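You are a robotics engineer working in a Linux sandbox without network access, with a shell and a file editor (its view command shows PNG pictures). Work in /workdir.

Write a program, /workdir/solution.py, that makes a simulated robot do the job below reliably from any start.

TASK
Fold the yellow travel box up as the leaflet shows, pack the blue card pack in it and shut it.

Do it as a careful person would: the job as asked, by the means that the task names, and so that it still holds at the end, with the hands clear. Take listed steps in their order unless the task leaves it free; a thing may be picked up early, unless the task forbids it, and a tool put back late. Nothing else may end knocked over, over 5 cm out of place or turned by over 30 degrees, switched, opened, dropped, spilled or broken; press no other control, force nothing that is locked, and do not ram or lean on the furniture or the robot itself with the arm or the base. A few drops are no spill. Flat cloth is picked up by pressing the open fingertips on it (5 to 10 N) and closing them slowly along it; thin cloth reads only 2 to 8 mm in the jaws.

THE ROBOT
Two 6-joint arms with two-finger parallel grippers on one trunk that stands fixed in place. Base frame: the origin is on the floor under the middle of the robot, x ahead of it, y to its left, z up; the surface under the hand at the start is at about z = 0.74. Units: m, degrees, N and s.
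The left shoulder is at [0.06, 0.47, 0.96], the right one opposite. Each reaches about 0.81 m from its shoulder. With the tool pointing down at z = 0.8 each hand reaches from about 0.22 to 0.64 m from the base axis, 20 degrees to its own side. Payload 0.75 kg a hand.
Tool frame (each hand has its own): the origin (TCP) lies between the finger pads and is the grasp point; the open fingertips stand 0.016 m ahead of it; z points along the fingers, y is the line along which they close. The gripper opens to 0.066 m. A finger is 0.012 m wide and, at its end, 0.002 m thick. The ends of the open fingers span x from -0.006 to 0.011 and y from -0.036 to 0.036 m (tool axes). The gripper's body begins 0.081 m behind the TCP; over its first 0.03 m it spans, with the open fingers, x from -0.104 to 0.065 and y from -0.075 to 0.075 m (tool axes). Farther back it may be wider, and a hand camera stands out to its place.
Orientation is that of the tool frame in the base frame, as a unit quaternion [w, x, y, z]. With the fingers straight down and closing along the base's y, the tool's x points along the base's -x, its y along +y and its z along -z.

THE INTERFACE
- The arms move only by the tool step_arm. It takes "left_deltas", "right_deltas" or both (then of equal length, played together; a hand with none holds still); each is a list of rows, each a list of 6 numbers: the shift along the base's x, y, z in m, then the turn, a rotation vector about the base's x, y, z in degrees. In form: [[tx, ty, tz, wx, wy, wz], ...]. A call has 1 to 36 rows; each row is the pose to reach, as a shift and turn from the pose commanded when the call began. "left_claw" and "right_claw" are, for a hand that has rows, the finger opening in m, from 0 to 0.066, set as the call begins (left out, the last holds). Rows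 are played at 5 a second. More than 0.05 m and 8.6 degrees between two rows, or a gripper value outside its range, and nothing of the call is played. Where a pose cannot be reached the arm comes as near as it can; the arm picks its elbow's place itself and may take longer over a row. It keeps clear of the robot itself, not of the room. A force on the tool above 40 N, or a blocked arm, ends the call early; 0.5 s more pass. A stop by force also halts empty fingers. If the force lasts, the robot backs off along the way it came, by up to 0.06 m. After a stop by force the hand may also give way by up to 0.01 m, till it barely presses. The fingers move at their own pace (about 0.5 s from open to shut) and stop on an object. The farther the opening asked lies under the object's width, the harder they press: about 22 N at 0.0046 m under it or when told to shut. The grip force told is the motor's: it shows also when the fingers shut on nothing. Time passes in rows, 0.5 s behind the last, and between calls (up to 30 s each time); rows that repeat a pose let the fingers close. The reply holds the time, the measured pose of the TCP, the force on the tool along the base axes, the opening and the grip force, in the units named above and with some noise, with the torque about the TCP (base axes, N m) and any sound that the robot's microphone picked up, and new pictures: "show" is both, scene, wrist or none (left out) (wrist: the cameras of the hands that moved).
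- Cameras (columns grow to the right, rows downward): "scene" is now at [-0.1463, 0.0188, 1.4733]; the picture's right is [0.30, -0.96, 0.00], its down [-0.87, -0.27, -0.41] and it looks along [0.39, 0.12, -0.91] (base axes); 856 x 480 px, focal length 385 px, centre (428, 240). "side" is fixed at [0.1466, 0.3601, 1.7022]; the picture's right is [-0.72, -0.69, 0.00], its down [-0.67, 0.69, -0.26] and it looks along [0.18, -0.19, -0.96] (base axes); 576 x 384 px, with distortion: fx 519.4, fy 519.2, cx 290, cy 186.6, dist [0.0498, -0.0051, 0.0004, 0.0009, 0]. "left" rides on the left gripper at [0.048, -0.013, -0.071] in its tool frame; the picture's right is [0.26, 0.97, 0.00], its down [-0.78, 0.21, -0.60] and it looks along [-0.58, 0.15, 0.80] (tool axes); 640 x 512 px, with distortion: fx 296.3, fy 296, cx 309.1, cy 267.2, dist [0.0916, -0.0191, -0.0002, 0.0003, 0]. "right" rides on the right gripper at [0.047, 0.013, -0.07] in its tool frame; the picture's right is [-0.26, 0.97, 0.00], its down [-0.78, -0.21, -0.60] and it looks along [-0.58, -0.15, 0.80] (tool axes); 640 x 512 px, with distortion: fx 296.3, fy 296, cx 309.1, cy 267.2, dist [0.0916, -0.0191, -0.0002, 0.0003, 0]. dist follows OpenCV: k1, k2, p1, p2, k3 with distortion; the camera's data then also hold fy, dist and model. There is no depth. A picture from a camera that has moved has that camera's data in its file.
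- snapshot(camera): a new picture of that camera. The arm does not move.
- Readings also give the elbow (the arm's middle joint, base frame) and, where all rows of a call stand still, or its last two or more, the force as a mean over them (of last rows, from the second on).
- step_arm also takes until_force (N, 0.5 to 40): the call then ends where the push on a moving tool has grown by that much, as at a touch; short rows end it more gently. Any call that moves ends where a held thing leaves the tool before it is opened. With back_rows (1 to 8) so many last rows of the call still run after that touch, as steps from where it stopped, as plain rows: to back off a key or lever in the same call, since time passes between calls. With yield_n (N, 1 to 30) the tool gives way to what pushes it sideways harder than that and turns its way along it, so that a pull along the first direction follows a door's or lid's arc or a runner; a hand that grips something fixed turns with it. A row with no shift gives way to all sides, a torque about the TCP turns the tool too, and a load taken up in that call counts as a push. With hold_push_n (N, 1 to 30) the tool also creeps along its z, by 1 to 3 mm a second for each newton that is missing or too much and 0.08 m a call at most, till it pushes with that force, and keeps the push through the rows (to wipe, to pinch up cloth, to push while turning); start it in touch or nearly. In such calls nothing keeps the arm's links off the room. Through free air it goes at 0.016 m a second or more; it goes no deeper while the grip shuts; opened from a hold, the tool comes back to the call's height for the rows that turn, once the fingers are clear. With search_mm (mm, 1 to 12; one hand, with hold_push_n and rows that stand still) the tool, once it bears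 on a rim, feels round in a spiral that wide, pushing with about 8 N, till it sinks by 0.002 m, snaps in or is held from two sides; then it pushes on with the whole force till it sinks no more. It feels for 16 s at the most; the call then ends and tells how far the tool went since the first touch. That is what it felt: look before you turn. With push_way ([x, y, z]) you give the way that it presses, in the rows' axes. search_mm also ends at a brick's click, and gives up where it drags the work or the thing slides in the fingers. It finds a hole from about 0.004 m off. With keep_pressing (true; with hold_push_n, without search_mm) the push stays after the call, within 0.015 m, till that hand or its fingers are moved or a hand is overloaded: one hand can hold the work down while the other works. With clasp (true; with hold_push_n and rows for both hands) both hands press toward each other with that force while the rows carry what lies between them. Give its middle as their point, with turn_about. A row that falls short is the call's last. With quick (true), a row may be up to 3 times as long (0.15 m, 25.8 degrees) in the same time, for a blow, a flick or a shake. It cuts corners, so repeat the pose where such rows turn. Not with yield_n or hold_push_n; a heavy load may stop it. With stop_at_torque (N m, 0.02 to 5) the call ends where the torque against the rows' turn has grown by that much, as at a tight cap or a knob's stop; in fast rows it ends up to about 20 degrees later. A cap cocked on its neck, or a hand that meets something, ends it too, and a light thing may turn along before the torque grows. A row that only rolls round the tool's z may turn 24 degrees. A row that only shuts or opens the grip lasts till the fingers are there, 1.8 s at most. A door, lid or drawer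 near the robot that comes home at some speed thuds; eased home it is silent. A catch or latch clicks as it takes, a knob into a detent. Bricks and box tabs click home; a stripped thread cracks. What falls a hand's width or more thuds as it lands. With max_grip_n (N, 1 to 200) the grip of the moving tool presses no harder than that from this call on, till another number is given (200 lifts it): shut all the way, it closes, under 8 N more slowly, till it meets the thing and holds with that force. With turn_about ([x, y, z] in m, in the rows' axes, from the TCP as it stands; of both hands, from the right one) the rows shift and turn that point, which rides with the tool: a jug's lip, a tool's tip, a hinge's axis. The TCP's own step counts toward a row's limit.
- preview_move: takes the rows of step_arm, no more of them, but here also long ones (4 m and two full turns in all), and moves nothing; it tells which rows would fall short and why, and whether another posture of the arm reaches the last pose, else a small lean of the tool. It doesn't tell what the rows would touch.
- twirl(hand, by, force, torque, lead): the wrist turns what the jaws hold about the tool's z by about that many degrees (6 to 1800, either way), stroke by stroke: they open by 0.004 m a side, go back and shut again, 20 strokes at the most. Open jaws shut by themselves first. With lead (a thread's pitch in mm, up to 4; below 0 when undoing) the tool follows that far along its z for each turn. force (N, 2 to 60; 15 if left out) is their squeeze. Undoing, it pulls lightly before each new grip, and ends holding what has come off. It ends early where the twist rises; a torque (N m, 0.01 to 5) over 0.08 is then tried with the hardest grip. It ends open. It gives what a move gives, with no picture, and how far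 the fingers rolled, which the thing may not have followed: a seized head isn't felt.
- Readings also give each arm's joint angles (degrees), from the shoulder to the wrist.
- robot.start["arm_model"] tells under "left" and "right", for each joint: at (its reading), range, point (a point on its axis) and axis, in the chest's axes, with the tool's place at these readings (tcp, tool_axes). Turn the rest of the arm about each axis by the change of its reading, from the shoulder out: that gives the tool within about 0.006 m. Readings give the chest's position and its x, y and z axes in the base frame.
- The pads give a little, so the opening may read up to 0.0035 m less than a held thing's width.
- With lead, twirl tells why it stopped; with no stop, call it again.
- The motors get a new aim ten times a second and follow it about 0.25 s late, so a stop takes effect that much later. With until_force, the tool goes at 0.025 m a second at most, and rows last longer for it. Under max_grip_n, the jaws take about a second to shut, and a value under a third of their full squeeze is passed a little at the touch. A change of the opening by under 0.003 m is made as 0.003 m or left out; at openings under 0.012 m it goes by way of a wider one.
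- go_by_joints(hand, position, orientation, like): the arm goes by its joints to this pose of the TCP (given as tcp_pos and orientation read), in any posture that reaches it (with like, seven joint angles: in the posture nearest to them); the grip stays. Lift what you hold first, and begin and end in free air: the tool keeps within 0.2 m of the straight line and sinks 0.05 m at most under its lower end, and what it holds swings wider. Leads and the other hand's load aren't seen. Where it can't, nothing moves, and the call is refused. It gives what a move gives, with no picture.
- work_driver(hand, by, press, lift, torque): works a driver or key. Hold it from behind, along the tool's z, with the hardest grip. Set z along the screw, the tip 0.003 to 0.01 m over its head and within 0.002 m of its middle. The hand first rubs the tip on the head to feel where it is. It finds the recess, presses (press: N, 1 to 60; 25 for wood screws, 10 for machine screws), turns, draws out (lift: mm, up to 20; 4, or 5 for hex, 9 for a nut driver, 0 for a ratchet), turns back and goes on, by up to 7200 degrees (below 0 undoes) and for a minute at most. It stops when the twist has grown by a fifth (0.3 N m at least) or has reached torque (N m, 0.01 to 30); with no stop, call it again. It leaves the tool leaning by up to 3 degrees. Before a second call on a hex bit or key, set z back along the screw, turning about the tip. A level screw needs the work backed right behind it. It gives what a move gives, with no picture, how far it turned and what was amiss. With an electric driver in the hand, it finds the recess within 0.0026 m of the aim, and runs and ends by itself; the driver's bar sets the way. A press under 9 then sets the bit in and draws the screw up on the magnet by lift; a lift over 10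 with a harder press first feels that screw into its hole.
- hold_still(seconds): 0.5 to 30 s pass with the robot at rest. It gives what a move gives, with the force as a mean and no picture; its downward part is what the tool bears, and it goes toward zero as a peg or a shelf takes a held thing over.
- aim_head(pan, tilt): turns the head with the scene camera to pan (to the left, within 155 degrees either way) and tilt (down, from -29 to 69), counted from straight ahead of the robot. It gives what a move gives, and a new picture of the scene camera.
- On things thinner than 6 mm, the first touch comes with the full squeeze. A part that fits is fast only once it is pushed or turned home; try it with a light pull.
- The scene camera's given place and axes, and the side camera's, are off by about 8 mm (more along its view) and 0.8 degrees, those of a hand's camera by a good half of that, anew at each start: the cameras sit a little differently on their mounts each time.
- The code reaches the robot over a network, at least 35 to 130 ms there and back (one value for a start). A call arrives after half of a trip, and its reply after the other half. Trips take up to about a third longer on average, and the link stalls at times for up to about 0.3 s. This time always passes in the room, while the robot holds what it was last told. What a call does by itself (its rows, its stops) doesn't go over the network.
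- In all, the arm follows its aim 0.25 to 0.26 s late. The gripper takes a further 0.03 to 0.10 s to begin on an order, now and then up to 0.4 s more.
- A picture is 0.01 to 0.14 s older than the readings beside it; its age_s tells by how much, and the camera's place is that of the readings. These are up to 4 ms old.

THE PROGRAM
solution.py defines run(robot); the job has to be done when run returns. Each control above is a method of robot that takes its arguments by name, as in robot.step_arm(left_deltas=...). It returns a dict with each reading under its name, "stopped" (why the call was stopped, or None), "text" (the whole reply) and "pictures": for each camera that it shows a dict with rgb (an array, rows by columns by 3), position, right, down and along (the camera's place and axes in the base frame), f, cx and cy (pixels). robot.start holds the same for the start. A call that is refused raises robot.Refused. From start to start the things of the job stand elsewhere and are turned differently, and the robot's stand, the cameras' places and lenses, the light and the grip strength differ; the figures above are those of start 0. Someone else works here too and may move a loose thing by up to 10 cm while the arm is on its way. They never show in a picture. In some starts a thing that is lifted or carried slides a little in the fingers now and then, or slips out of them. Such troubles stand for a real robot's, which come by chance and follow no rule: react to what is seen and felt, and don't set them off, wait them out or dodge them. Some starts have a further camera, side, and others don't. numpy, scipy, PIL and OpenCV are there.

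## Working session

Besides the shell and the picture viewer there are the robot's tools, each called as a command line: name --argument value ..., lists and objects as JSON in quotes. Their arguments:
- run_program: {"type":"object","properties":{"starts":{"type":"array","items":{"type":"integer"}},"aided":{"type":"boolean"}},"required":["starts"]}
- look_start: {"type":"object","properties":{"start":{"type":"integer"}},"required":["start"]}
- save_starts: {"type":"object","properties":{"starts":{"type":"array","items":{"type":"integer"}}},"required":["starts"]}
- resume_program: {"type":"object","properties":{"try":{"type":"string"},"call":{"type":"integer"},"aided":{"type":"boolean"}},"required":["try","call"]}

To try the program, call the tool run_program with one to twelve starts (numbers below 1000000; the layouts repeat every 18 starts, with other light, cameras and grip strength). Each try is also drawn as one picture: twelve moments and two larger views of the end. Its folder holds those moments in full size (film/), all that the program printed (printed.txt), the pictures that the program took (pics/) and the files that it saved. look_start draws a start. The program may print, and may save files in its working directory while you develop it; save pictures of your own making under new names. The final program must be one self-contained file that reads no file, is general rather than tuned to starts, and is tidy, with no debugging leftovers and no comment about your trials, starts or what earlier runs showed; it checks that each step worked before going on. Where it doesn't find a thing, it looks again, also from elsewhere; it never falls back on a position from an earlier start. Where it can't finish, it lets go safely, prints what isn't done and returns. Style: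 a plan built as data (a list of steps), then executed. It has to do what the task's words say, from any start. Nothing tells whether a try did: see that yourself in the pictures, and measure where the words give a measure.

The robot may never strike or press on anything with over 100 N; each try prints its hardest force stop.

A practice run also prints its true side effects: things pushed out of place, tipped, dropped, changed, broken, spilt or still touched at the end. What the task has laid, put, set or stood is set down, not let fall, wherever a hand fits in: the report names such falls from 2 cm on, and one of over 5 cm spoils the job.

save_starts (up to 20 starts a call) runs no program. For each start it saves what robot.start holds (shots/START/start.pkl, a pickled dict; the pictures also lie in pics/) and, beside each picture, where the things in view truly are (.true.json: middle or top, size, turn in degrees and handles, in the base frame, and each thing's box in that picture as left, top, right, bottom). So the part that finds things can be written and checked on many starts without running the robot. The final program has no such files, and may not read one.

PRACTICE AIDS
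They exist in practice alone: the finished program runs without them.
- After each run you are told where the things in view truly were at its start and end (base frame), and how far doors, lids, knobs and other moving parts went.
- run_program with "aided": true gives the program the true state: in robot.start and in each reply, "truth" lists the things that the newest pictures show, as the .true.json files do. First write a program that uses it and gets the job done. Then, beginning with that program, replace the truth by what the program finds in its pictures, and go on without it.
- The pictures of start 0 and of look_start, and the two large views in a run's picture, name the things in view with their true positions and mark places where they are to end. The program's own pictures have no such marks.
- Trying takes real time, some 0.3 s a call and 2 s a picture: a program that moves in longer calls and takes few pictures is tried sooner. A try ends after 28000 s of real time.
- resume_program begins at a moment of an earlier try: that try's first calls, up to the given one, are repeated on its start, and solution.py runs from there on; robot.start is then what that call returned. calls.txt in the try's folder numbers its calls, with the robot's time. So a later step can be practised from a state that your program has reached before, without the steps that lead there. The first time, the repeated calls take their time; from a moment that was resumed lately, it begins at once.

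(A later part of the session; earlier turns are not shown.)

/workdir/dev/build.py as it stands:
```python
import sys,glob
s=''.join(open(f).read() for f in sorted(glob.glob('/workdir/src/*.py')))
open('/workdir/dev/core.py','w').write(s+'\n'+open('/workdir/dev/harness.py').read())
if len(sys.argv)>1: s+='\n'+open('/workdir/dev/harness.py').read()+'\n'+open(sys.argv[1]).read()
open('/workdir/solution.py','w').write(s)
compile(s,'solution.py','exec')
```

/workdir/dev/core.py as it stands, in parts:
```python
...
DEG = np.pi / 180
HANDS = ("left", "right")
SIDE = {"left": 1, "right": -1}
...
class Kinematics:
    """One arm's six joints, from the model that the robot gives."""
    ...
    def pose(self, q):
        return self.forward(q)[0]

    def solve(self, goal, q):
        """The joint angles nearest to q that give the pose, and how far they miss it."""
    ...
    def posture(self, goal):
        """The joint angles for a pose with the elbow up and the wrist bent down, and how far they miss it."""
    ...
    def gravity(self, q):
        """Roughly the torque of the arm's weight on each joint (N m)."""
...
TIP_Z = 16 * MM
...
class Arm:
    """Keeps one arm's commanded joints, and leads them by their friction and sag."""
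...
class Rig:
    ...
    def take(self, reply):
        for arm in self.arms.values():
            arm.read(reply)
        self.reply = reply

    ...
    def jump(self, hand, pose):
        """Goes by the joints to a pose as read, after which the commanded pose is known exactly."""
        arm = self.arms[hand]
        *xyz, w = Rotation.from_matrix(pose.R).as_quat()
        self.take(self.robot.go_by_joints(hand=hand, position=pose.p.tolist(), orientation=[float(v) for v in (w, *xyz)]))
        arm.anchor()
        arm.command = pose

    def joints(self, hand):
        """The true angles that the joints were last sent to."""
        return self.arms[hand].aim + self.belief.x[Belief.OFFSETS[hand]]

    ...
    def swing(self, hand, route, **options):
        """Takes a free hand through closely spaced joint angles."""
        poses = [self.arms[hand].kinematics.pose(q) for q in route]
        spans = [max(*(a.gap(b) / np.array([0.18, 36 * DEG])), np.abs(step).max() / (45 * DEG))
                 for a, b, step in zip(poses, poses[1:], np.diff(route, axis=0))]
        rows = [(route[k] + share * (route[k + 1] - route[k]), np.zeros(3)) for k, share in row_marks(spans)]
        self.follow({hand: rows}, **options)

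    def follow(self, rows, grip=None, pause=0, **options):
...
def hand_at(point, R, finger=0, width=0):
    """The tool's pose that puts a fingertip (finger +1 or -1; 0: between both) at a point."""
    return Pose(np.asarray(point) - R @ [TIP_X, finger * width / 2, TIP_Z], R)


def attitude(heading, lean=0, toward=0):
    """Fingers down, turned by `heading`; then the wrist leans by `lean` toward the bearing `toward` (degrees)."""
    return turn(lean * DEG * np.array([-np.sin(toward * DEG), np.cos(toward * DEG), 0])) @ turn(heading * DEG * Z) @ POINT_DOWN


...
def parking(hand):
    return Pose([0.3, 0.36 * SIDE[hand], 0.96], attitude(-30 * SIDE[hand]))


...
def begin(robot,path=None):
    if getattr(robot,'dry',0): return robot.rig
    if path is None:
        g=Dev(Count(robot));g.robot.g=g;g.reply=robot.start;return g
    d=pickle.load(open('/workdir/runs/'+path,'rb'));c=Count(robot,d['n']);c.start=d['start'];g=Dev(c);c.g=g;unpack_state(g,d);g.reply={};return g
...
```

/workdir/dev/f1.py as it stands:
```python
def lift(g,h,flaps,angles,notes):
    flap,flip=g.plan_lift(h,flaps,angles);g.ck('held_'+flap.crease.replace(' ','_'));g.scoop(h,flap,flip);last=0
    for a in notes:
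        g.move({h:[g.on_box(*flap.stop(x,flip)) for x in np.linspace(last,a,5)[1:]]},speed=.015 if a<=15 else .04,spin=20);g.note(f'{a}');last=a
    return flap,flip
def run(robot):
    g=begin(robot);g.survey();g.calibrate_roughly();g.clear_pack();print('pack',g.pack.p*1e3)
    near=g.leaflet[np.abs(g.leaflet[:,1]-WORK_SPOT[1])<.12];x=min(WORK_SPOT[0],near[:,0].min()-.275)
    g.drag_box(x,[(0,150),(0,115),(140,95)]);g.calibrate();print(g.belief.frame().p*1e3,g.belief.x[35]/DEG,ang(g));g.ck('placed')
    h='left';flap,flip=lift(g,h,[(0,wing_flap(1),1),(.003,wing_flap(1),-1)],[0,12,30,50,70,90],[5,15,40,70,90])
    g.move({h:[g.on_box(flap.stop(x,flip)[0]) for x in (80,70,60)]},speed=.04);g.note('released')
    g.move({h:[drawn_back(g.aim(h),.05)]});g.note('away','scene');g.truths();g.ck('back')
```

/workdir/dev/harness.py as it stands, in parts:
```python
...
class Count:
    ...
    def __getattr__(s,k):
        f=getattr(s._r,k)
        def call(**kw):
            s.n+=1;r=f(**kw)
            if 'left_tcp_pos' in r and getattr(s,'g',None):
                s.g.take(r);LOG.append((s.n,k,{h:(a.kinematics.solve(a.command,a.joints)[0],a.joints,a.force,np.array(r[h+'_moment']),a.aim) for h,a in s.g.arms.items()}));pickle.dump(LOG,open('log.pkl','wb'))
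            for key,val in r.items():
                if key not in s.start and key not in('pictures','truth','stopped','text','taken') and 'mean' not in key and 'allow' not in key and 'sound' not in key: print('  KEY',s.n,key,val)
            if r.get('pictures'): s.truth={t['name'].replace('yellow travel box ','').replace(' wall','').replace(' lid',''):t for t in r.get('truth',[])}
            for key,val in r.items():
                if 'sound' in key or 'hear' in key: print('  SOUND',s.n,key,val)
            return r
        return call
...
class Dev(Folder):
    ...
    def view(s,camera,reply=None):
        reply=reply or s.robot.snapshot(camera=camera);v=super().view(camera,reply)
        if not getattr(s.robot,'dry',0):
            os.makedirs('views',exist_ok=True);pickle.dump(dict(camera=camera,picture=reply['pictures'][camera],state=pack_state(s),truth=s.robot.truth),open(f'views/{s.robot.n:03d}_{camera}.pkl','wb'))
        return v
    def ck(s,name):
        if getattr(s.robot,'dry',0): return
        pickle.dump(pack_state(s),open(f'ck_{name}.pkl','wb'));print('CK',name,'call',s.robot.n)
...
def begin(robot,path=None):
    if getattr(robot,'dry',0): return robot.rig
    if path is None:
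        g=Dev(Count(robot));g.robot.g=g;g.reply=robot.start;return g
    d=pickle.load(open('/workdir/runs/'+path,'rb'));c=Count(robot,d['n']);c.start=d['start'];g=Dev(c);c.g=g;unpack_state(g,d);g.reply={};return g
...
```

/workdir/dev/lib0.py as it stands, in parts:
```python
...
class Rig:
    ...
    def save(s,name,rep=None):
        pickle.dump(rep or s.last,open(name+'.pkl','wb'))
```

run_program --starts '[10]' --aided true

```text
start 10: the program crashed; ended at 0 s after 0 calls; force stops 0; side effects: none; picture: runs/017_start10/film.png
truly, at the start (base frame, m): yellow travel box middle [0.398, 0.168, 0.741], turned -76.0 degrees; blue card pack middle [0.419, -0.208, 0.752], turned -86.0 degrees; yellow travel box inside top [0.402, 0.169, 0.742], turned -76.0 degrees; yellow travel box left outer wall middle [0.37, 0.279, 0.741], turned to -0.0 degrees (shut 90.0, open 0.0); yellow travel box left front ear middle [0.295, 0.258, 0.741], turned to -0.0 degrees (shut 90.0, open 0.0); yellow travel box left wall top middle [0.364, 0.304, 0.741], turned to 0.0 degrees (shut 90.0, open 0.0); yellow travel box left inner wall middle [0.357, 0.329, 0.741], turned to 0.0 degrees (shut 90.0, open 0.0); yellow travel box front wall middle [0.322, 0.149, 0.741], turned to 0.0 degrees (shut 90.0, open 0.0); yellow travel box left back ear middle [0.446, 0.297, 0.741], turned to 0.0 degrees (shut 90.0, open 0.0); yellow travel box back wall middle [0.475, 0.188, 0.741], turned to -0.0 degrees (shut 90.0, open 0.0); yellow travel box right front ear middle [0.351, 0.04, 0.741], turned to -0.0 degrees (shut 90.0, open 0.0); yellow travel box left lid wing middle [0.529, 0.305, 0.741], turned to 0.0 degrees (shut 90.0, open 0.0); yellow travel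 box right inner wall middle [0.439, 0.008, 0.741], turned to 0.0 degrees (shut 90.0, open 0.0); yellow travel box right wall top middle [0.433, 0.033, 0.741], turned to 0.0 degrees (shut 90.0, open 0.0); yellow travel box right outer wall middle [0.427, 0.058, 0.741], turned to 0.0 degrees (shut 90.0, open 0.0); yellow travel box lid middle [0.551, 0.208, 0.741], turned to -0.0 degrees (shut 90.0, open 0.0)
truly, at the end (base frame, m): yellow travel box middle [0.398, 0.168, 0.741], turned -76.0 degrees; blue card pack middle [0.419, -0.208, 0.752], turned -86.0 degrees; yellow travel box inside top [0.402, 0.169, 0.742], turned -76.0 degrees; yellow travel box left outer wall middle [0.37, 0.279, 0.741], turned to -0.0 degrees (shut 90.0, open 0.0); yellow travel box left front ear middle [0.295, 0.258, 0.741], turned to -0.0 degrees (shut 90.0, open 0.0); yellow travel box left wall top middle [0.364, 0.304, 0.741], turned to 0.0 degrees (shut 90.0, open 0.0); yellow travel box left inner wall middle [0.357, 0.329, 0.741], turned to 0.0 degrees (shut 90.0, open 0.0); yellow travel box front wall middle [0.322, 0.149, 0.741], turned to 0.0 degrees (shut 90.0, open 0.0); yellow travel box left back ear middle [0.446, 0.297, 0.741], turned to 0.0 degrees (shut 90.0, open 0.0); yellow travel box back wall middle [0.475, 0.188, 0.741], turned to -0.0 degrees (shut 90.0, open 0.0); yellow travel box right front ear middle [0.351, 0.04, 0.741], turned to -0.0 degrees (shut 90.0, open 0.0); yellow travel box left lid wing middle [0.529, 0.305, 0.741], turned to 0.0 degrees (shut 90.0, open 0.0); yellow travel box right inner wall middle [0.439, 0.008, 0.741], turned to 0.0 degrees (shut 90.0, open 0.0); yellow travel box right wall top middle [0.433, 0.033, 0.741], turned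 to 0.0 degrees (shut 90.0, open 0.0); yellow travel box right outer wall middle [0.427, 0.058, 0.741], turned to 0.0 degrees (shut 90.0, open 0.0); yellow travel box lid middle [0.551, 0.208, 0.741], turned to -0.0 degrees (shut 90.0, open 0.0)
truly, parts that move: yellow travel box left outer wall turns from 90 (shut) to 0 (open) degrees: -0 at the start, -0 to -0 on the way, -0 at the end; yellow travel box left front ear turns from 90 (shut) to 0 (open) degrees: -0 at the start, -0 to -0 on the way, -0 at the end; yellow travel box left wall top turns from 90 (shut) to 0 (open) degrees: 0 at the start, 0 to 0 on the way, 0 at the end; yellow travel box left inner wall turns from 90 (shut) to 0 (open) degrees: 0 at the start, 0 to 0 on the way, 0 at the end; yellow travel box front wall turns from 90 (shut) to 0 (open) degrees: 0 at the start, 0 to 0 on the way, 0 at the end; yellow travel box left back ear turns from 90 (shut) to 0 (open) degrees: 0 at the start, 0 to 0 on the way, 0 at the end; yellow travel box back wall turns from 90 (shut) to 0 (open) degrees: -0 at the start, -0 to -0 on the way, -0 at the end; yellow travel box right front ear turns from 90 (shut) to 0 (open) degrees: -0 at the start, -0 to -0 on the way, -0 at the end
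Traceback (most recent call last):
  File "solution.py", line 1345, in run
    g=begin(robot);g.survey();g.calibrate_roughly();g.clear_pack();print('pack',g.pack.p*1e3)
                   ^^^^^^^^
AttributeError: 'function' object has no attribute 'survey'
```

```bash
cd /workdir && sed -i "s/if not getattr(s.robot,'dry',0):/if getattr(s.robot,'dry',0)!=1:/; s/if getattr(s.robot,'dry',0): return/if getattr(s.robot,'dry',0)==1: return/; s/if getattr(robot,'dry',0): return/if getattr(robot,'dry',0)==1: return/" dev/harness.py && sed -i "s/        f=getattr(s._r,k)/        if k in('dry','g'): return None\n        f=getattr(s._r,k)/" dev/harness.py && grep -n "dry" dev/harness.py | cut -c1-120 && python3 dev/build.py dev/f1.py && wc -l solution.py
```

```text
21:        if k in('dry','g'): return None
104:        if getattr(s.robot,'dry',0)!=1:
108:        if getattr(s.robot,'dry',0)==1: return
124:        if getattr(s.robot,'dry',0)==1: return
134:    if getattr(robot,'dry',0)==1: return robot.rig
140:    class R: start=d['state']['start'];n=0;truth=d['truth'];dry=1
1351 solution.py
```

run_program --starts '[10]' --aided true

```text
start 10: the program ran to its end; ended at 110 s after 55 calls; force stops 0; side effects: travel box is still touched; picture: runs/018_start10/film.png
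truly, at the start (base frame, m): yellow travel box middle [0.398, 0.168, 0.741], turned -76.0 degrees; blue card pack middle [0.419, -0.208, 0.752], turned -86.0 degrees; yellow travel box inside top [0.402, 0.169, 0.742], turned -76.0 degrees; yellow travel box left outer wall middle [0.37, 0.279, 0.741], turned to -0.0 degrees (shut 90.0, open 0.0); yellow travel box left front ear middle [0.295, 0.258, 0.741], turned to -0.0 degrees (shut 90.0, open 0.0); yellow travel box left wall top middle [0.364, 0.304, 0.741], turned to 0.0 degrees (shut 90.0, open 0.0); yellow travel box left inner wall middle [0.357, 0.329, 0.741], turned to 0.0 degrees (shut 90.0, open 0.0); yellow travel box front wall middle [0.322, 0.149, 0.741], turned to 0.0 degrees (shut 90.0, open 0.0); yellow travel box left back ear middle [0.446, 0.297, 0.741], turned to 0.0 degrees (shut 90.0, open 0.0); yellow travel box back wall middle [0.475, 0.188, 0.741], turned to -0.0 degrees (shut 90.0, open 0.0); yellow travel box right front ear middle [0.351, 0.04, 0.741], turned to -0.0 degrees (shut 90.0, open 0.0); yellow travel box left lid wing middle [0.529, 0.305, 0.741], turned to 0.0 degrees (shut 90.0, open 0.0); yellow travel box right inner wall middle [0.439, 0.008, 0.741], turned to 0.0 degrees (shut 90.0, open 0.0); yellow travel box right wall top middle [0.433, 0.033, 0.741], turned to 0.0 degrees (shut 90.0, open 0.0); yellow travel box right outer wall middle [0.427, 0.058, 0.741], turned to 0.0 degrees (shut 90.0, open 0.0); yellow travel box lid middle [0.551, 0.208, 0.741], turned to -0.0 degrees (shut 90.0, open 0.0)
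truly, at the end (base frame, m): yellow travel box middle [0.376, 0.042, 0.741], turned -92.0 degrees; blue card pack middle [0.36, -0.25, 0.752], turned -86.0 degrees; yellow travel box inside top [0.38, 0.042, 0.742], turned -92.0 degrees; yellow travel box right outer wall middle [0.371, -0.072, 0.741], turned to 0.0 degrees (shut 90.0, open 0.0); yellow travel box front wall middle [0.297, 0.045, 0.741], turned to 0.0 degrees (shut 90.0, open 0.0); yellow travel box right front ear middle [0.293, -0.067, 0.741], turned to 0.0 degrees (shut 90.0, open 0.0); yellow travel box right wall top middle [0.37, -0.098, 0.741], turned to -0.1 degrees (shut 90.0, open 0.0); yellow travel box back wall middle [0.455, 0.038, 0.741], turned to 0.0 degrees (shut 90.0, open 0.0); yellow travel box right back ear middle [0.449, -0.074, 0.741], turned to 0.0 degrees (shut 90.0, open 0.0); yellow travel box right inner wall middle [0.368, -0.124, 0.741], turned to 0.1 degrees (shut 90.0, open 0.0); yellow travel box left back ear middle [0.458, 0.151, 0.741], turned to 0.0 degrees (shut 90.0, open 0.0); yellow travel box left outer wall middle [0.381, 0.156, 0.741], turned to 0.3 degrees (shut 90.0, open 0.0); yellow travel box left front ear middle [0.303, 0.158, 0.741], turned to 0.2 degrees (shut 90.0, open 0.0); yellow travel box left wall top middle [0.382, 0.182, 0.741], turned to -0.1 degrees (shut 90.0, open 0.0); yellow travel box left inner wall middle [0.383, 0.207, 0.741], turned to 0.2 degrees (shut 90.0, open 0.0); yellow travel box left lid wing middle [0.54, 0.135, 0.741], turned to -0.0 degrees (shut 90.0, open 0.0)
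truly, parts that move: yellow travel box left outer wall turns from 90 (shut) to 0 (open) degrees: -0 at the start, -0 to 0.3 on the way, 0.3 at the end; yellow travel box left front ear turns from 90 (shut) to 0 (open) degrees: -0 at the start, -0 to 0.2 on the way, 0.2 at the end; yellow travel box left wall top turns from 90 (shut) to 0 (open) degrees: 0 at the start, -0.1 to 0.6 on the way, -0.1 at the end; yellow travel box left inner wall turns from 90 (shut) to 0 (open) degrees: 0 at the start, 0 to 0.3 on the way, 0.2 at the end; yellow travel box front wall turns from 90 (shut) to 0 (open) degrees: 0 at the start, 0 to 0 on the way, 0 at the end; yellow travel box left back ear turns from 90 (shut) to 0 (open) degrees: 0 at the start, 0 to 0.1 on the way, 0 at the end; yellow travel box back wall turns from 90 (shut) to 0 (open) degrees: -0 at the start, -0 to -0 on the way, 0 at the end; yellow travel box right front ear turns from 90 (shut) to 0 (open) degrees: -0 at the start, -0 to -0 on the way, 0 at the end
  chose left clear 25 cost 0.0 ease 50 tip [433. 217. 891.] lean 10 to 100 cube 160
  chose right clear 25 cost 2.0 ease 33 tip [421.  16. 891.] lean 30 to -100 cube -163
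pack [ 364.41 -247.2   740.  ]
  chose left clear 25 cost 0.0 ease 23 tip [  0. 150.   1.] lean 0 to -180 cube 135
  chose right clear 25 cost 1.2 ease 9 tip [   0. -150.    1.] lean 15 to -125 cube -135
  chose left clear 25 cost 0.0 ease 32 tip [  0. 150.   1.] lean 0 to -180 cube 135
  chose right clear 25 cost 0.0 ease 26 tip [   0. -150.    1.] lean 0 to -180 cube -135
[370.63  47.98 740.63] 0.5953352262692045 box [0.373, 0.043, 0.741] -1 t0 
CK placed call 29
  chose left clear 25 cost 0.0 ease 7 
  chose right clear 25 cost 2.1 ease 21 tip [-15. -45.   1.] lean 15 to -160 cube -46
CK held_back call 32
[0] edge: tip [170.6 114.5   0.1] f [-6.  8.  2.] w 66 box [0.375, 0.042, 0.741] -2 t0 
[1] nudged: tip [166.2 101.8   6.6] f [ 3. -2. -2.] w 66 box [0.375, 0.042, 0.741] -2 t0 
[2] dropped: tip [170.4 127.4   0.7] f [ 6. -4. -2.] w 66 box [0.375, 0.042, 0.741] -2 t0 
[3] under: tip [161.3  97.3   2.9] f [-5.  4.  2.] w 66 box [0.375, 0.042, 0.741] -2 t0 
[4] 5: tip [165.  106.9   8.9] f [ 5. -4. -3.] w 66 box [0.376, 0.042, 0.741] -2 t0 
[5] 15: tip [159.2 111.9  27.2] f [ 6. -3. -3.] w 66 box [0.376, 0.042, 0.741] -2 t0 
[6] 40: tip [135.3 112.3  67.9] f [ 4. -3. -1.] w 66 box [0.376, 0.042, 0.741] -2 t0 
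[7] 70: tip [ 88.6 110.5  93.9] f [ 3. -2. -2.] w 66 box [0.376, 0.042, 0.741] -2 t0 
[8] 90: tip [ 18.  112.4 100.4] f [ 3. -1. -1.] w 66 box [0.376, 0.042, 0.741] -2 t0 
[9] released: tip [109.9 114.5  90.3] f [-3.  2.  1.] w 66 box [0.376, 0.042, 0.741] -2 t0 
[10] away: tip [111.2 150.3 123.2] f [ 4. -1. -1.] w 66 box [0.376, 0.042, 0.741] -2 t0 
CK back call 55
```

View /workdir/runs/018_start10/sheet.png

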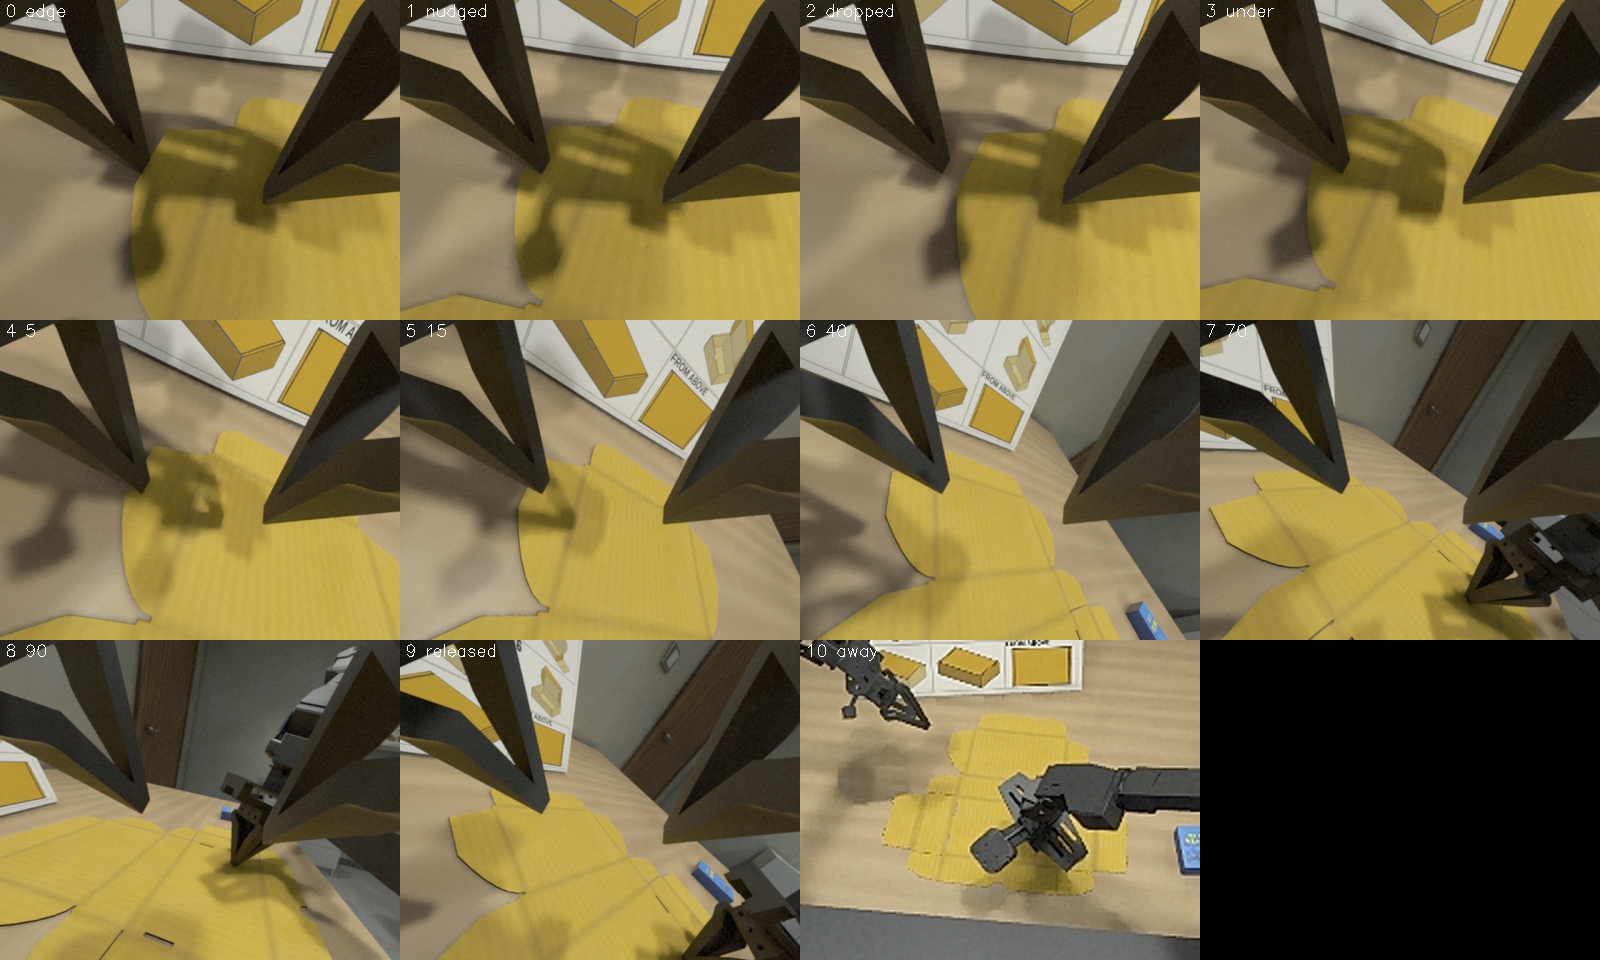

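```bash
cd /workdir && python3 - <<'E'
import sys;sys.path.insert(0,'dev')
from core import *
L=pickle.load(open('runs/018_start10/log.pkl','rb'))
for n,k,d in L:
    if n in(33,34,35,36,37,38,39,40,41,42,43,44,45):
        c,q,f,m,a=d['left'];print(n,k,'aim',a/DEG,'q-aim',(q-a)/DEG,'cmd-q',(c-q)/DEG,f)
E
```

```text
33 step_arm aim [33.74 58.32 47.7   2.99 68.37 33.38] q-aim [-0.12 -0.15 -0.34  0.09  0.52 -0.45] cmd-q [ 0.32 -0.66 -0.91  0.05 -0.25  0.6 ] [-4.8  4.4  0.4]
34 step_arm aim [34.7  62.19 44.91  2.97 67.21 34.46] q-aim [ 0.48 -0.14  0.02  0.27 -0.45 -0.01] cmd-q [ 1.64 -0.57 -1.36  0.84 -0.1   0.16] [-5.9  8.1  1.5]
36 step_arm aim [34.7  61.6  44.91  2.96 67.8  34.49] q-aim [ 1.55  0.33 -1.07  0.9  -0.32 -0.05] cmd-q [-0.33 -2.51 -0.46 -0.09 -0.04  0.2 ] [ 2.8 -2.2 -1.9]
38 step_arm aim [34.21 60.54 47.04  3.   66.76 33.92] q-aim [ 0.07  0.59 -0.3  -0.18  0.29  0.21] cmd-q [-0.43 -2.51  0.06  0.04 -0.27 -0.36] [ 6.1 -4.3 -2.4]
40 step_arm aim [31.65 56.79 55.89 13.22 57.26 26.42] q-aim [ 2.08 -0.54  0.36  0.93 -0.77  0.17] cmd-q [ 0.22 -0.13 -1.7   0.2   0.35 -0.02] [-4.7  3.8  1.6]
42 step_arm aim [28.27 52.05 65.04 25.83 50.84 13.11] q-aim [ 1.32 -0.08  0.03  0.37 -0.33  0.36] cmd-q [-0.38 -1.96 -0.47  0.51  0.13 -0.51] [ 4.7 -4.2 -2.6]
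44 step_arm aim [ 23.46  46.71  76.33  47.87  47.7  -14.93] q-aim [ 0.77  0.31 -0.42  0.19  0.19  0.34] cmd-q [-0.34 -2.31  0.06  0.5   0.14 -0.49] [ 5.6 -2.8 -2.7]
```

```bash
cd /workdir && cat > dev/fric.py <<'E'
import sys;sys.path.insert(0,'dev')
from core import *
from PIL import Image,ImageDraw
st=pickle.load(open('shots/10/start.pkl','rb'));K={h:Kinematics(st,h) for h in HANDS}
D=[]
for r,fn in enumerate(sorted(glob.glob('runs/*/log.pkl'))):
    L=pickle.load(open(fn,'rb'));prev=None
    for n,k,d in L:
        for h in HANDS:
            if len(d[h])<5: continue
            c,q,f,m,a=d[h]
            if prev is not None and k=='step_arm' and np.abs(c-prev[h][0]).max()>1e-4:
                G=K[h].gravity(a);lead=(c-a+Arm.SAG_PER_NM*G+np.array([0.08,0,0,0,-.2,0])*DEG)/Arm.FRICTION
                if np.abs(lead).max()<1.1 and K[h].pose(q)(TIP_Z*Z)[2]>.757: D.append((int(fn.split('start')[1].split('/')[0]),h,G,(c-q)/DEG,lead,(q-prev[h][1])/DEG))
        prev=d
print(len(D))
W=Image.new('RGB',(1500,800),'white');dr=ImageDraw.Draw(W);col={9:'red',13:'blue',10:'green',15:'orange'}
for j in range(6):
    ox,oy=j%3*500,j//3*400;G=np.array([d[2][j] for d in D]);lo,hi=G.min()-.1,G.max()+.1
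    for y in(-3,-2,-1,0,1): dr.line([ox+20,oy+120-y*80,ox+480,oy+120-y*80],fill=(220,220,220));dr.text((ox,oy+115-y*80),str(y),fill='black')
    dr.text((ox+200,oy),f'joint {j} G {lo:.1f}..{hi:.1f}',fill='black')
    for s,h,g_,e,l,dq in D:
        x=ox+20+460*((g_[j]-lo)/(hi-lo) if hi-lo>.3 else np.random.rand());y=oy+120-e[j]*80
        if abs(l[j])>.9: dr.text((x-3,y-5),('+' if l[j]>0 else 'o') if h=='left' else ('x' if l[j]>0 else '*'),fill=col.get(s,'black'))
W.save('pics/t.png')
E
python3 dev/fric.py
```

```text
Traceback (most recent call last):
  File "/workdir/dev/fric.py", line 8, in <module>
    for n,k,d in L:
        ^^^^^
ValueError: too many values to unpack (expected 3)
```

View /workdir/pics/t.png

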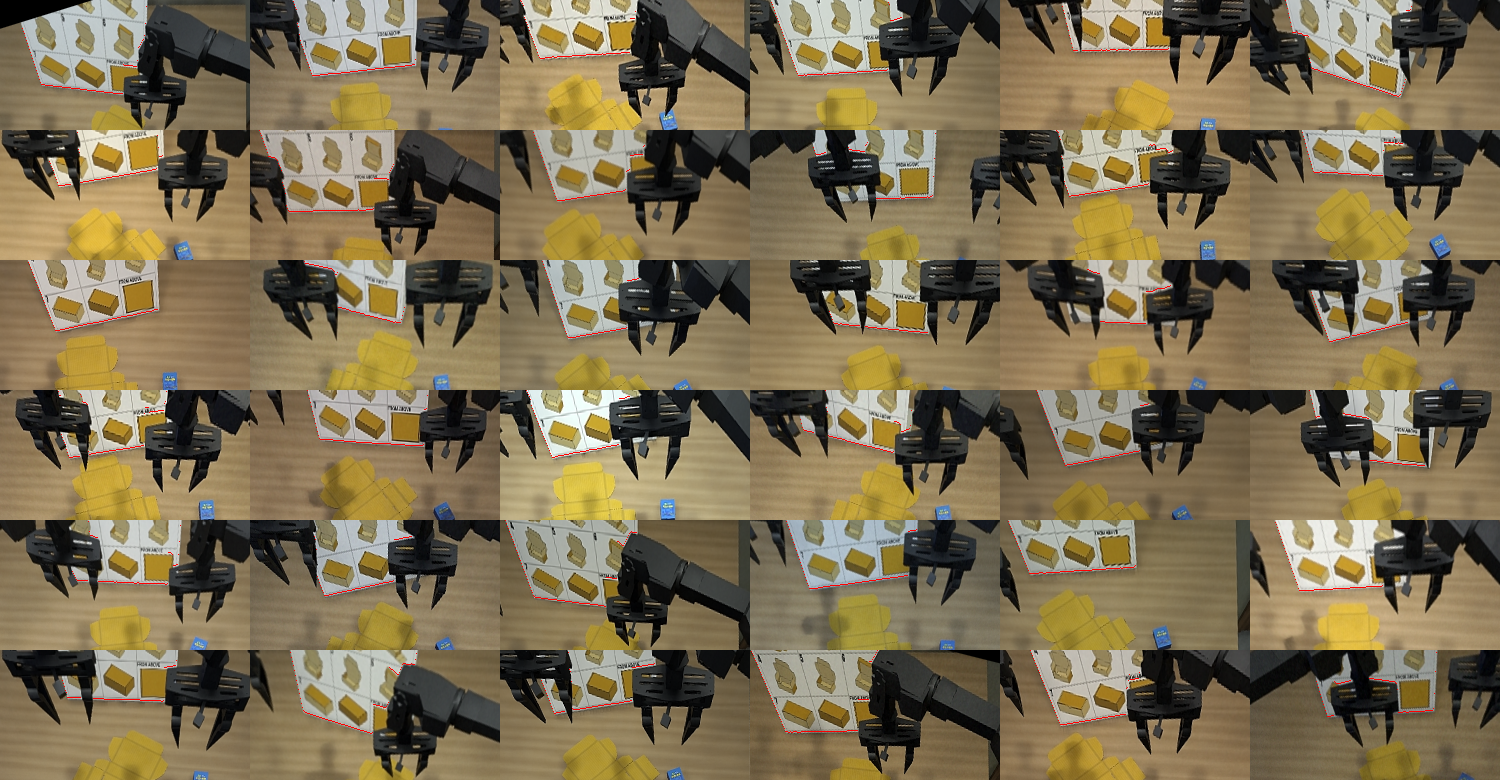

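```bash
cd /workdir && sed -i "s/    for n,k,d in L:/    if len(L[0])!=3: continue\n    for n,k,d in L:/" dev/fric.py && python3 dev/fric.py
```

```text
126
```

View /workdir/pics/t.png

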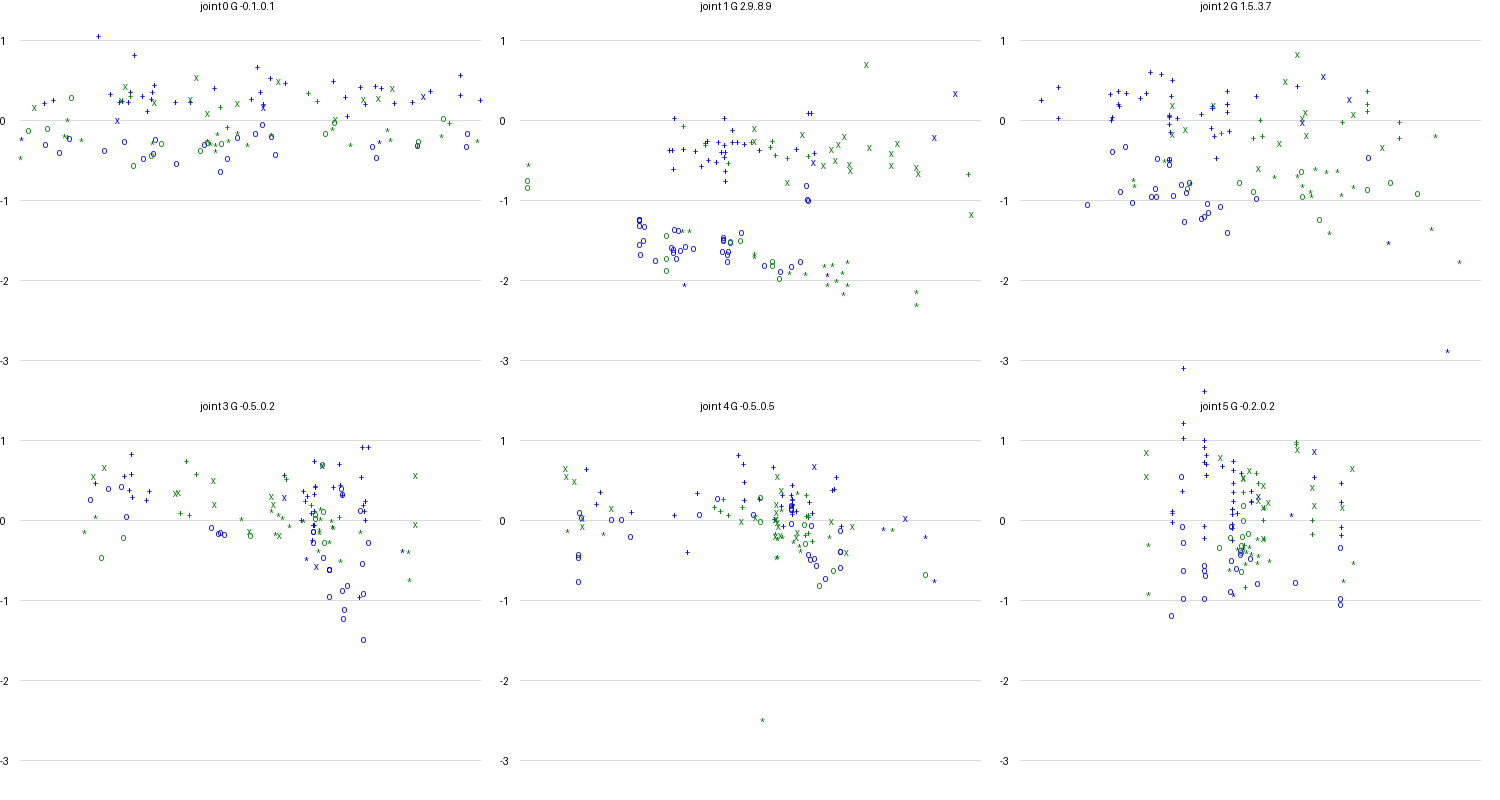

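```bash
cd /workdir && cat > dev/f2.py <<'E'
def run(robot):
    g=begin(robot);rng=np.random.default_rng(1);out=[]
    for h in HANDS: g.jump(h,parking(h))
    for p,hd,lean,to in(((.5,.17),0,15,90),((.27,.13),90,15,180),((.37,.24),0,20,90),((.4,.15),-170,12,180),((.37,.13),-90,40,70),((.3,.25),-40,0,0)):
        T={h:hand_at([p[0],p[1]*SIDE[h],.87],attitude(hd*SIDE[h],lean,to*SIDE[h])) for h in HANDS}
        for h in HANDS: g.swing(h,np.linspace(g.joints(h),g.arms[h].kinematics.posture(T[h])[0],20))
        for k in range(14):
            rows={}
            for h in HANDS:
                a=g.arms[h];s=rng.choice([-1,1],6);s[2]=s[2] if k%2 else -s[1]
                d=s*np.array([1.2,1.2,1.5,2,2,2])*DEG;q0=a.kinematics.posture(T[h])[0]
                rows[h]=[(q,np.zeros(3)) for q in np.vstack([np.linspace(a.aim,q0-d,3)[1:],np.linspace(q0-d,q0+d*rng.uniform(0,.6),6)[1:]])]
            g.follow(rows);rec={h:[a.kinematics.solve(a.command,a.joints)[0],a.lead.copy(),a.kinematics.gravity(a.aim),a.aim,a.joints,a.force] for h,a in g.arms.items()}
            if k%5==0:
                g.take(g.robot.hold_still(seconds=2))
                for h in HANDS: rec[h].append(g.arms[h].joints)
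            out.append(rec)
    pickle.dump(out,open('id.pkl','wb'))
E
python3 dev/build.py dev/f2.py
```

```text
(no output)
```

run_program --starts '[10,23]'

```text
start 10: the program ran to its end; ended at 259 s after 116 calls; force stops 0; side effects: none; picture: runs/019_start10/film.png
truly, at the start (base frame, m): yellow travel box middle [0.398, 0.168, 0.741], turned -76.0 degrees; blue card pack middle [0.419, -0.208, 0.752], turned -86.0 degrees; yellow travel box inside top [0.402, 0.169, 0.742], turned -76.0 degrees; yellow travel box left outer wall middle [0.37, 0.279, 0.741], turned to -0.0 degrees (shut 90.0, open 0.0); yellow travel box left front ear middle [0.295, 0.258, 0.741], turned to -0.0 degrees (shut 90.0, open 0.0); yellow travel box left wall top middle [0.364, 0.304, 0.741], turned to 0.0 degrees (shut 90.0, open 0.0); yellow travel box left inner wall middle [0.357, 0.329, 0.741], turned to 0.0 degrees (shut 90.0, open 0.0); yellow travel box front wall middle [0.322, 0.149, 0.741], turned to 0.0 degrees (shut 90.0, open 0.0); yellow travel box left back ear middle [0.446, 0.297, 0.741], turned to 0.0 degrees (shut 90.0, open 0.0); yellow travel box back wall middle [0.475, 0.188, 0.741], turned to -0.0 degrees (shut 90.0, open 0.0); yellow travel box right front ear middle [0.351, 0.04, 0.741], turned to -0.0 degrees (shut 90.0, open 0.0); yellow travel box left lid wing middle [0.529, 0.305, 0.741], turned to 0.0 degrees (shut 90.0, open 0.0); yellow travel box right inner wall middle [0.439, 0.008, 0.741], turned to 0.0 degrees (shut 90.0, open 0.0); yellow travel box right wall top middle [0.433, 0.033, 0.741], turned to 0.0 degrees (shut 90.0, open 0.0); yellow travel box right outer wall middle [0.427, 0.058,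 0.741], turned to 0.0 degrees (shut 90.0, open 0.0); yellow travel box lid middle [0.551, 0.208, 0.741], turned to -0.0 degrees (shut 90.0, open 0.0)
truly, at the end (base frame, m): yellow travel box middle [0.398, 0.168, 0.741], turned -76.0 degrees; blue card pack middle [0.419, -0.208, 0.752], turned -86.0 degrees; yellow travel box inside top [0.402, 0.169, 0.742], turned -76.0 degrees; yellow travel box left front ear middle [0.295, 0.258, 0.741], turned to -0.0 degrees (shut 90.0, open 0.0); yellow travel box left outer wall middle [0.37, 0.279, 0.741], turned to -0.0 degrees (shut 90.0, open 0.0); yellow travel box left wall top middle [0.364, 0.304, 0.741], turned to 0.0 degrees (shut 90.0, open 0.0); yellow travel box left inner wall middle [0.357, 0.329, 0.741], turned to 0.0 degrees (shut 90.0, open 0.0); yellow travel box front wall middle [0.322, 0.149, 0.741], turned to 0.0 degrees (shut 90.0, open 0.0); yellow travel box left back ear middle [0.446, 0.297, 0.741], turned to 0.0 degrees (shut 90.0, open 0.0); yellow travel box back wall middle [0.475, 0.188, 0.741], turned to -0.0 degrees (shut 90.0, open 0.0); yellow travel box right front ear middle [0.351, 0.04, 0.741], turned to -0.0 degrees (shut 90.0, open 0.0); yellow travel box left lid wing middle [0.529, 0.305, 0.741], turned to 0.0 degrees (shut 90.0, open 0.0); yellow travel box right outer wall middle [0.427, 0.058, 0.741], turned to 0.0 degrees (shut 90.0, open 0.0); yellow travel box lid middle [0.551, 0.208, 0.741], turned to -0.0 degrees (shut 90.0, open 0.0); yellow travel box right wall top middle [0.433, 0.033, 0.741], turned to 0.0 degrees (shut 90.0, open 0.0); yellow travel box right back ear middle [0.502, 0.079, 0.741], turned to 0.0 degrees (shut 90.0, open 0.0)
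truly, parts that move: yellow travel box left outer wall turns from 90 (shut) to 0 (open) degrees: -0 at the start, -0 to -0 on the way, -0 at the end; yellow travel box left front ear turns from 90 (shut) to 0 (open) degrees: -0 at the start, -0 to -0 on the way, -0 at the end; yellow travel box left wall top turns from 90 (shut) to 0 (open) degrees: 0 at the start, 0 to 0 on the way, 0 at the end; yellow travel box left inner wall turns from 90 (shut) to 0 (open) degrees: 0 at the start, 0 to 0 on the way, 0 at the end; yellow travel box front wall turns from 90 (shut) to 0 (open) degrees: 0 at the start, 0 to 0 on the way, 0 at the end; yellow travel box left back ear turns from 90 (shut) to 0 (open) degrees: 0 at the start, 0 to 0 on the way, 0 at the end; yellow travel box back wall turns from 90 (shut) to 0 (open) degrees: -0 at the start, -0 to -0 on the way, -0 at the end; yellow travel box right front ear turns from 90 (shut) to 0 (open) degrees: -0 at the start, -0 to -0 on the way, -0 at the end

start 23: the program ran to its end; ended at 268 s after 116 calls; force stops 0; side effects: none; picture: runs/019_start23/film.png
truly, at the start (base frame, m): yellow travel box middle [0.252, 0.172, 0.741], turned -124.0 degrees; blue card pack middle [0.324, -0.128, 0.752], turned -71.0 degrees; yellow travel box inside top [0.255, 0.17, 0.742], turned -124.0 degrees; yellow travel box right lid wing middle [0.328, -0.001, 0.741], turned to 0.0 degrees (shut 90.0, open 0.0); yellow travel box left inner wall middle [0.346, 0.309, 0.741], turned to 0.0 degrees (shut 90.0, open 0.0); yellow travel box left wall top middle [0.331, 0.288, 0.741], turned to 0.0 degrees (shut 90.0, open 0.0); yellow travel box left outer wall middle [0.317, 0.267, 0.741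], turned to -0.0 degrees (shut 90.0, open 0.0); yellow travel box left front ear middle [0.252, 0.309, 0.741], turned to -0.0 degrees (shut 90.0, open 0.0); yellow travel box right back ear middle [0.253, 0.035, 0.741], turned to 0.0 degrees (shut 90.0, open 0.0); yellow travel box tuck flap middle [0.444, 0.04, 0.741], turned to -0.0 degrees (shut 90.0, open 0.0); yellow travel box lid middle [0.382, 0.083, 0.741], turned to -0.0 degrees (shut 90.0, open 0.0); yellow travel box left back ear middle [0.38, 0.221, 0.741], turned to 0.0 degrees (shut 90.0, open 0.0); yellow travel box back wall middle [0.318, 0.127, 0.741], turned to -0.0 degrees (shut 90.0, open 0.0); yellow travel box right outer wall middle [0.188, 0.078, 0.741], turned to 0.0 degrees (shut 90.0, open 0.0); yellow travel box right wall top middle [0.173, 0.056, 0.741], turned to 0.0 degrees (shut 90.0, open 0.0); yellow travel box right inner wall middle [0.159, 0.035, 0.741], turned to 0.0 degrees (shut 90.0, open 0.0)
truly, at the end (base frame, m): yellow travel box middle [0.252, 0.172, 0.741], turned -124.0 degrees; blue card pack middle [0.324, -0.128, 0.752], turned -71.0 degrees; yellow travel box inside top [0.255, 0.17, 0.742], turned -124.0 degrees; yellow travel box left outer wall middle [0.317, 0.267, 0.741], turned to -0.0 degrees (shut 90.0, open 0.0); yellow travel box left wall top middle [0.331, 0.288, 0.741], turned to 0.0 degrees (shut 90.0, open 0.0); yellow travel box left front ear middle [0.252, 0.309, 0.741], turned to -0.0 degrees (shut 90.0, open 0.0); yellow travel box left inner wall middle [0.346, 0.309, 0.741], turned to 0.0 degrees (shut 90.0, open 0.0); yellow travel box left back ear middle [0.38, 0.221, 0.741], turned to 0.0 degrees (shut 90.0, open 0.0); yellow travel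 box front wall middle [0.187, 0.217, 0.741], turned to 0.0 degrees (shut 90.0, open 0.0); yellow travel box back wall middle [0.318, 0.127, 0.741], turned to -0.0 degrees (shut 90.0, open 0.0); yellow travel box left lid wing middle [0.441, 0.164, 0.741], turned to 0.0 degrees (shut 90.0, open 0.0); yellow travel box lid middle [0.382, 0.083, 0.741], turned to -0.0 degrees (shut 90.0, open 0.0); yellow travel box right outer wall middle [0.188, 0.078, 0.741], turned to 0.0 degrees (shut 90.0, open 0.0); yellow travel box right back ear middle [0.253, 0.035, 0.741], turned to 0.0 degrees (shut 90.0, open 0.0); yellow travel box right wall top middle [0.173, 0.056, 0.741], turned to 0.0 degrees (shut 90.0, open 0.0); yellow travel box right lid wing middle [0.328, -0.001, 0.741], turned to 0.0 degrees (shut 90.0, open 0.0)
truly, parts that move: yellow travel box right lid wing turns from 90 (shut) to 0 (open) degrees: 0 at the start, 0 to 0 on the way, 0 at the end; yellow travel box left inner wall turns from 90 (shut) to 0 (open) degrees: 0 at the start, 0 to 0 on the way, 0 at the end; yellow travel box left wall top turns from 90 (shut) to 0 (open) degrees: 0 at the start, 0 to 0 on the way, 0 at the end; yellow travel box left outer wall turns from 90 (shut) to 0 (open) degrees: -0 at the start, -0 to -0 on the way, -0 at the end; yellow travel box left front ear turns from 90 (shut) to 0 (open) degrees: -0 at the start, -0 to -0 on the way, -0 at the end; yellow travel box right back ear turns from 90 (shut) to 0 (open) degrees: 0 at the start, 0 to 0 on the way, 0 at the end; yellow travel box tuck flap turns from 90 (shut) to 0 (open) degrees: -0 at the start, -0 to -0 on the way, -0 at the end; yellow travel box lid turns from 90 (shut) to 0 (open) degrees: -0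 at the start, -0 to -0 on the way, -0 at the end
```

```bash
cd /workdir && cat > dev/fric2.py <<'E'
import sys;sys.path.insert(0,'dev')
from core import *
np.set_printoptions(precision=3)
for j in range(6):
  print('joint',j);AA=[];YY=[]
  for run in('019_start10','019_start23'):
    D=pickle.load(open(f'runs/{run}/id.pkl','rb'))
    for h in HANDS:
        c,l,G,a,q=(np.array([d[h][k] for d in D]) for k in range(5));y=(c-q)[:,j]/DEG
        g_=G[:,j];A=np.c_[np.ones(len(y)),g_,l[:,j],l[:,j]*np.abs(g_)]
        x=np.linalg.lstsq(A,y,rcond=None)[0];r=y-A@x;AA.append(A);YY.append(y)
        cr=np.array([(d[h][6]-d[h][4])[j]*d[h][1][j] for d in D if len(d[h])>6])/DEG
        print('  ',run,h,x,'res %.2f'%r.std(),'creep %.2f+-%.2f'%(cr.mean(),cr.std()),'G %.1f..%.1f'%(g_.min(),g_.max()))
  A=np.vstack(AA);y=np.concatenate(YY);x=np.linalg.lstsq(A,y,rcond=None)[0];print('   all',x,'res %.2f'%(y-A@x).std())
E
python3 dev/fric2.py
```

```text
joint 0
   019_start10 left [-0.001  0.     0.329  0.   ] res 0.11 creep 0.04+-0.05 G 0.0..0.0
   019_start10 right [-0.005  0.     0.289  0.   ] res 0.10 creep 0.04+-0.05 G 0.0..0.0
   019_start23 left [-0.011  0.     0.326  0.   ] res 0.09 creep 0.03+-0.04 G 0.0..0.0
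   019_start23 right [-0.007  0.     0.238  0.   ] res 0.10 creep 0.03+-0.03 G 0.0..0.0
   all [-0.011  0.     0.295  0.   ] res 0.11
joint 1
   019_start10 left [-0.127 -0.17   0.125  0.09 ] res 0.11 creep 0.05+-0.05 G 4.3..7.6
   019_start10 right [-0.176 -0.136  0.008  0.109] res 0.12 creep 0.05+-0.04 G 4.4..7.6
   019_start23 left [-0.228 -0.141  0.128  0.084] res 0.13 creep 0.07+-0.06 G 4.3..7.6
   019_start23 right [-0.127 -0.151  0.342  0.054] res 0.11 creep 0.06+-0.06 G 4.4..7.6
   all [-0.164 -0.149  0.183  0.079] res 0.13
joint 2
   019_start10 left [-0.165 -0.074  0.316  0.044] res 0.16 creep 0.06+-0.07 G 2.8..3.4
   019_start10 right [ 0.345 -0.281  0.21   0.09 ] res 0.19 creep 0.11+-0.07 G 2.8..3.4
   019_start23 left [ 0.342 -0.263  1.027 -0.218] res 0.19 creep 0.10+-0.15 G 2.8..3.4
   019_start23 right [ 0.01  -0.166  0.572 -0.052] res 0.19 creep 0.08+-0.09 G 2.8..3.4
   all [ 0.137 -0.198  0.544 -0.037] res 0.19
joint 3
   019_start10 left [ 0.011 -0.949  0.183 -0.023] res 0.17 creep 0.04+-0.12 G -0.4..0.2
   019_start10 right [ 0.026 -0.702  0.136  0.288] res 0.14 creep -0.01+-0.09 G -0.4..0.2
   019_start23 left [ 0.032 -0.627  0.168 -0.1  ] res 0.15 creep 0.07+-0.14 G -0.4..0.2
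   019_start23 right [ 0.03  -0.769  0.151  0.223] res 0.17 creep 0.04+-0.08 G -0.4..0.2
   all [ 0.025 -0.745  0.159  0.103] res 0.16
joint 4
   019_start10 left [-0.003 -0.6    0.129  0.123] res 0.18 creep 0.05+-0.14 G -0.1..0.2
   019_start10 right [-0.019 -0.586  0.088  0.614] res 0.19 creep 0.08+-0.08 G -0.1..0.2
   019_start23 left [ 0.01  -0.401  0.239 -0.986] res 0.18 creep 0.07+-0.19 G -0.1..0.2
   019_start23 right [ 0.012 -0.42   0.153 -0.452] res 0.19 creep 0.05+-0.17 G -0.1..0.2
   all [ 0.001 -0.506  0.152 -0.175] res 0.19
joint 5
   019_start10 left [-0.004  0.267  0.295 -0.447] res 0.21 creep 0.04+-0.13 G -0.0..0.0
   019_start10 right [-0.078  4.111  0.292  0.713] res 0.19 creep 0.08+-0.11 G -0.0..0.0
   019_start23 left [ 0.038 -1.233  0.335 -2.672] res 0.22 creep 0.08+-0.19 G -0.0..0.0
   019_start23 right [-0.075  1.239  0.307  0.327] res 0.22 creep 0.03+-0.08 G -0.0..0.0
   all [-0.027  0.902  0.322 -1.037] res 0.22
```

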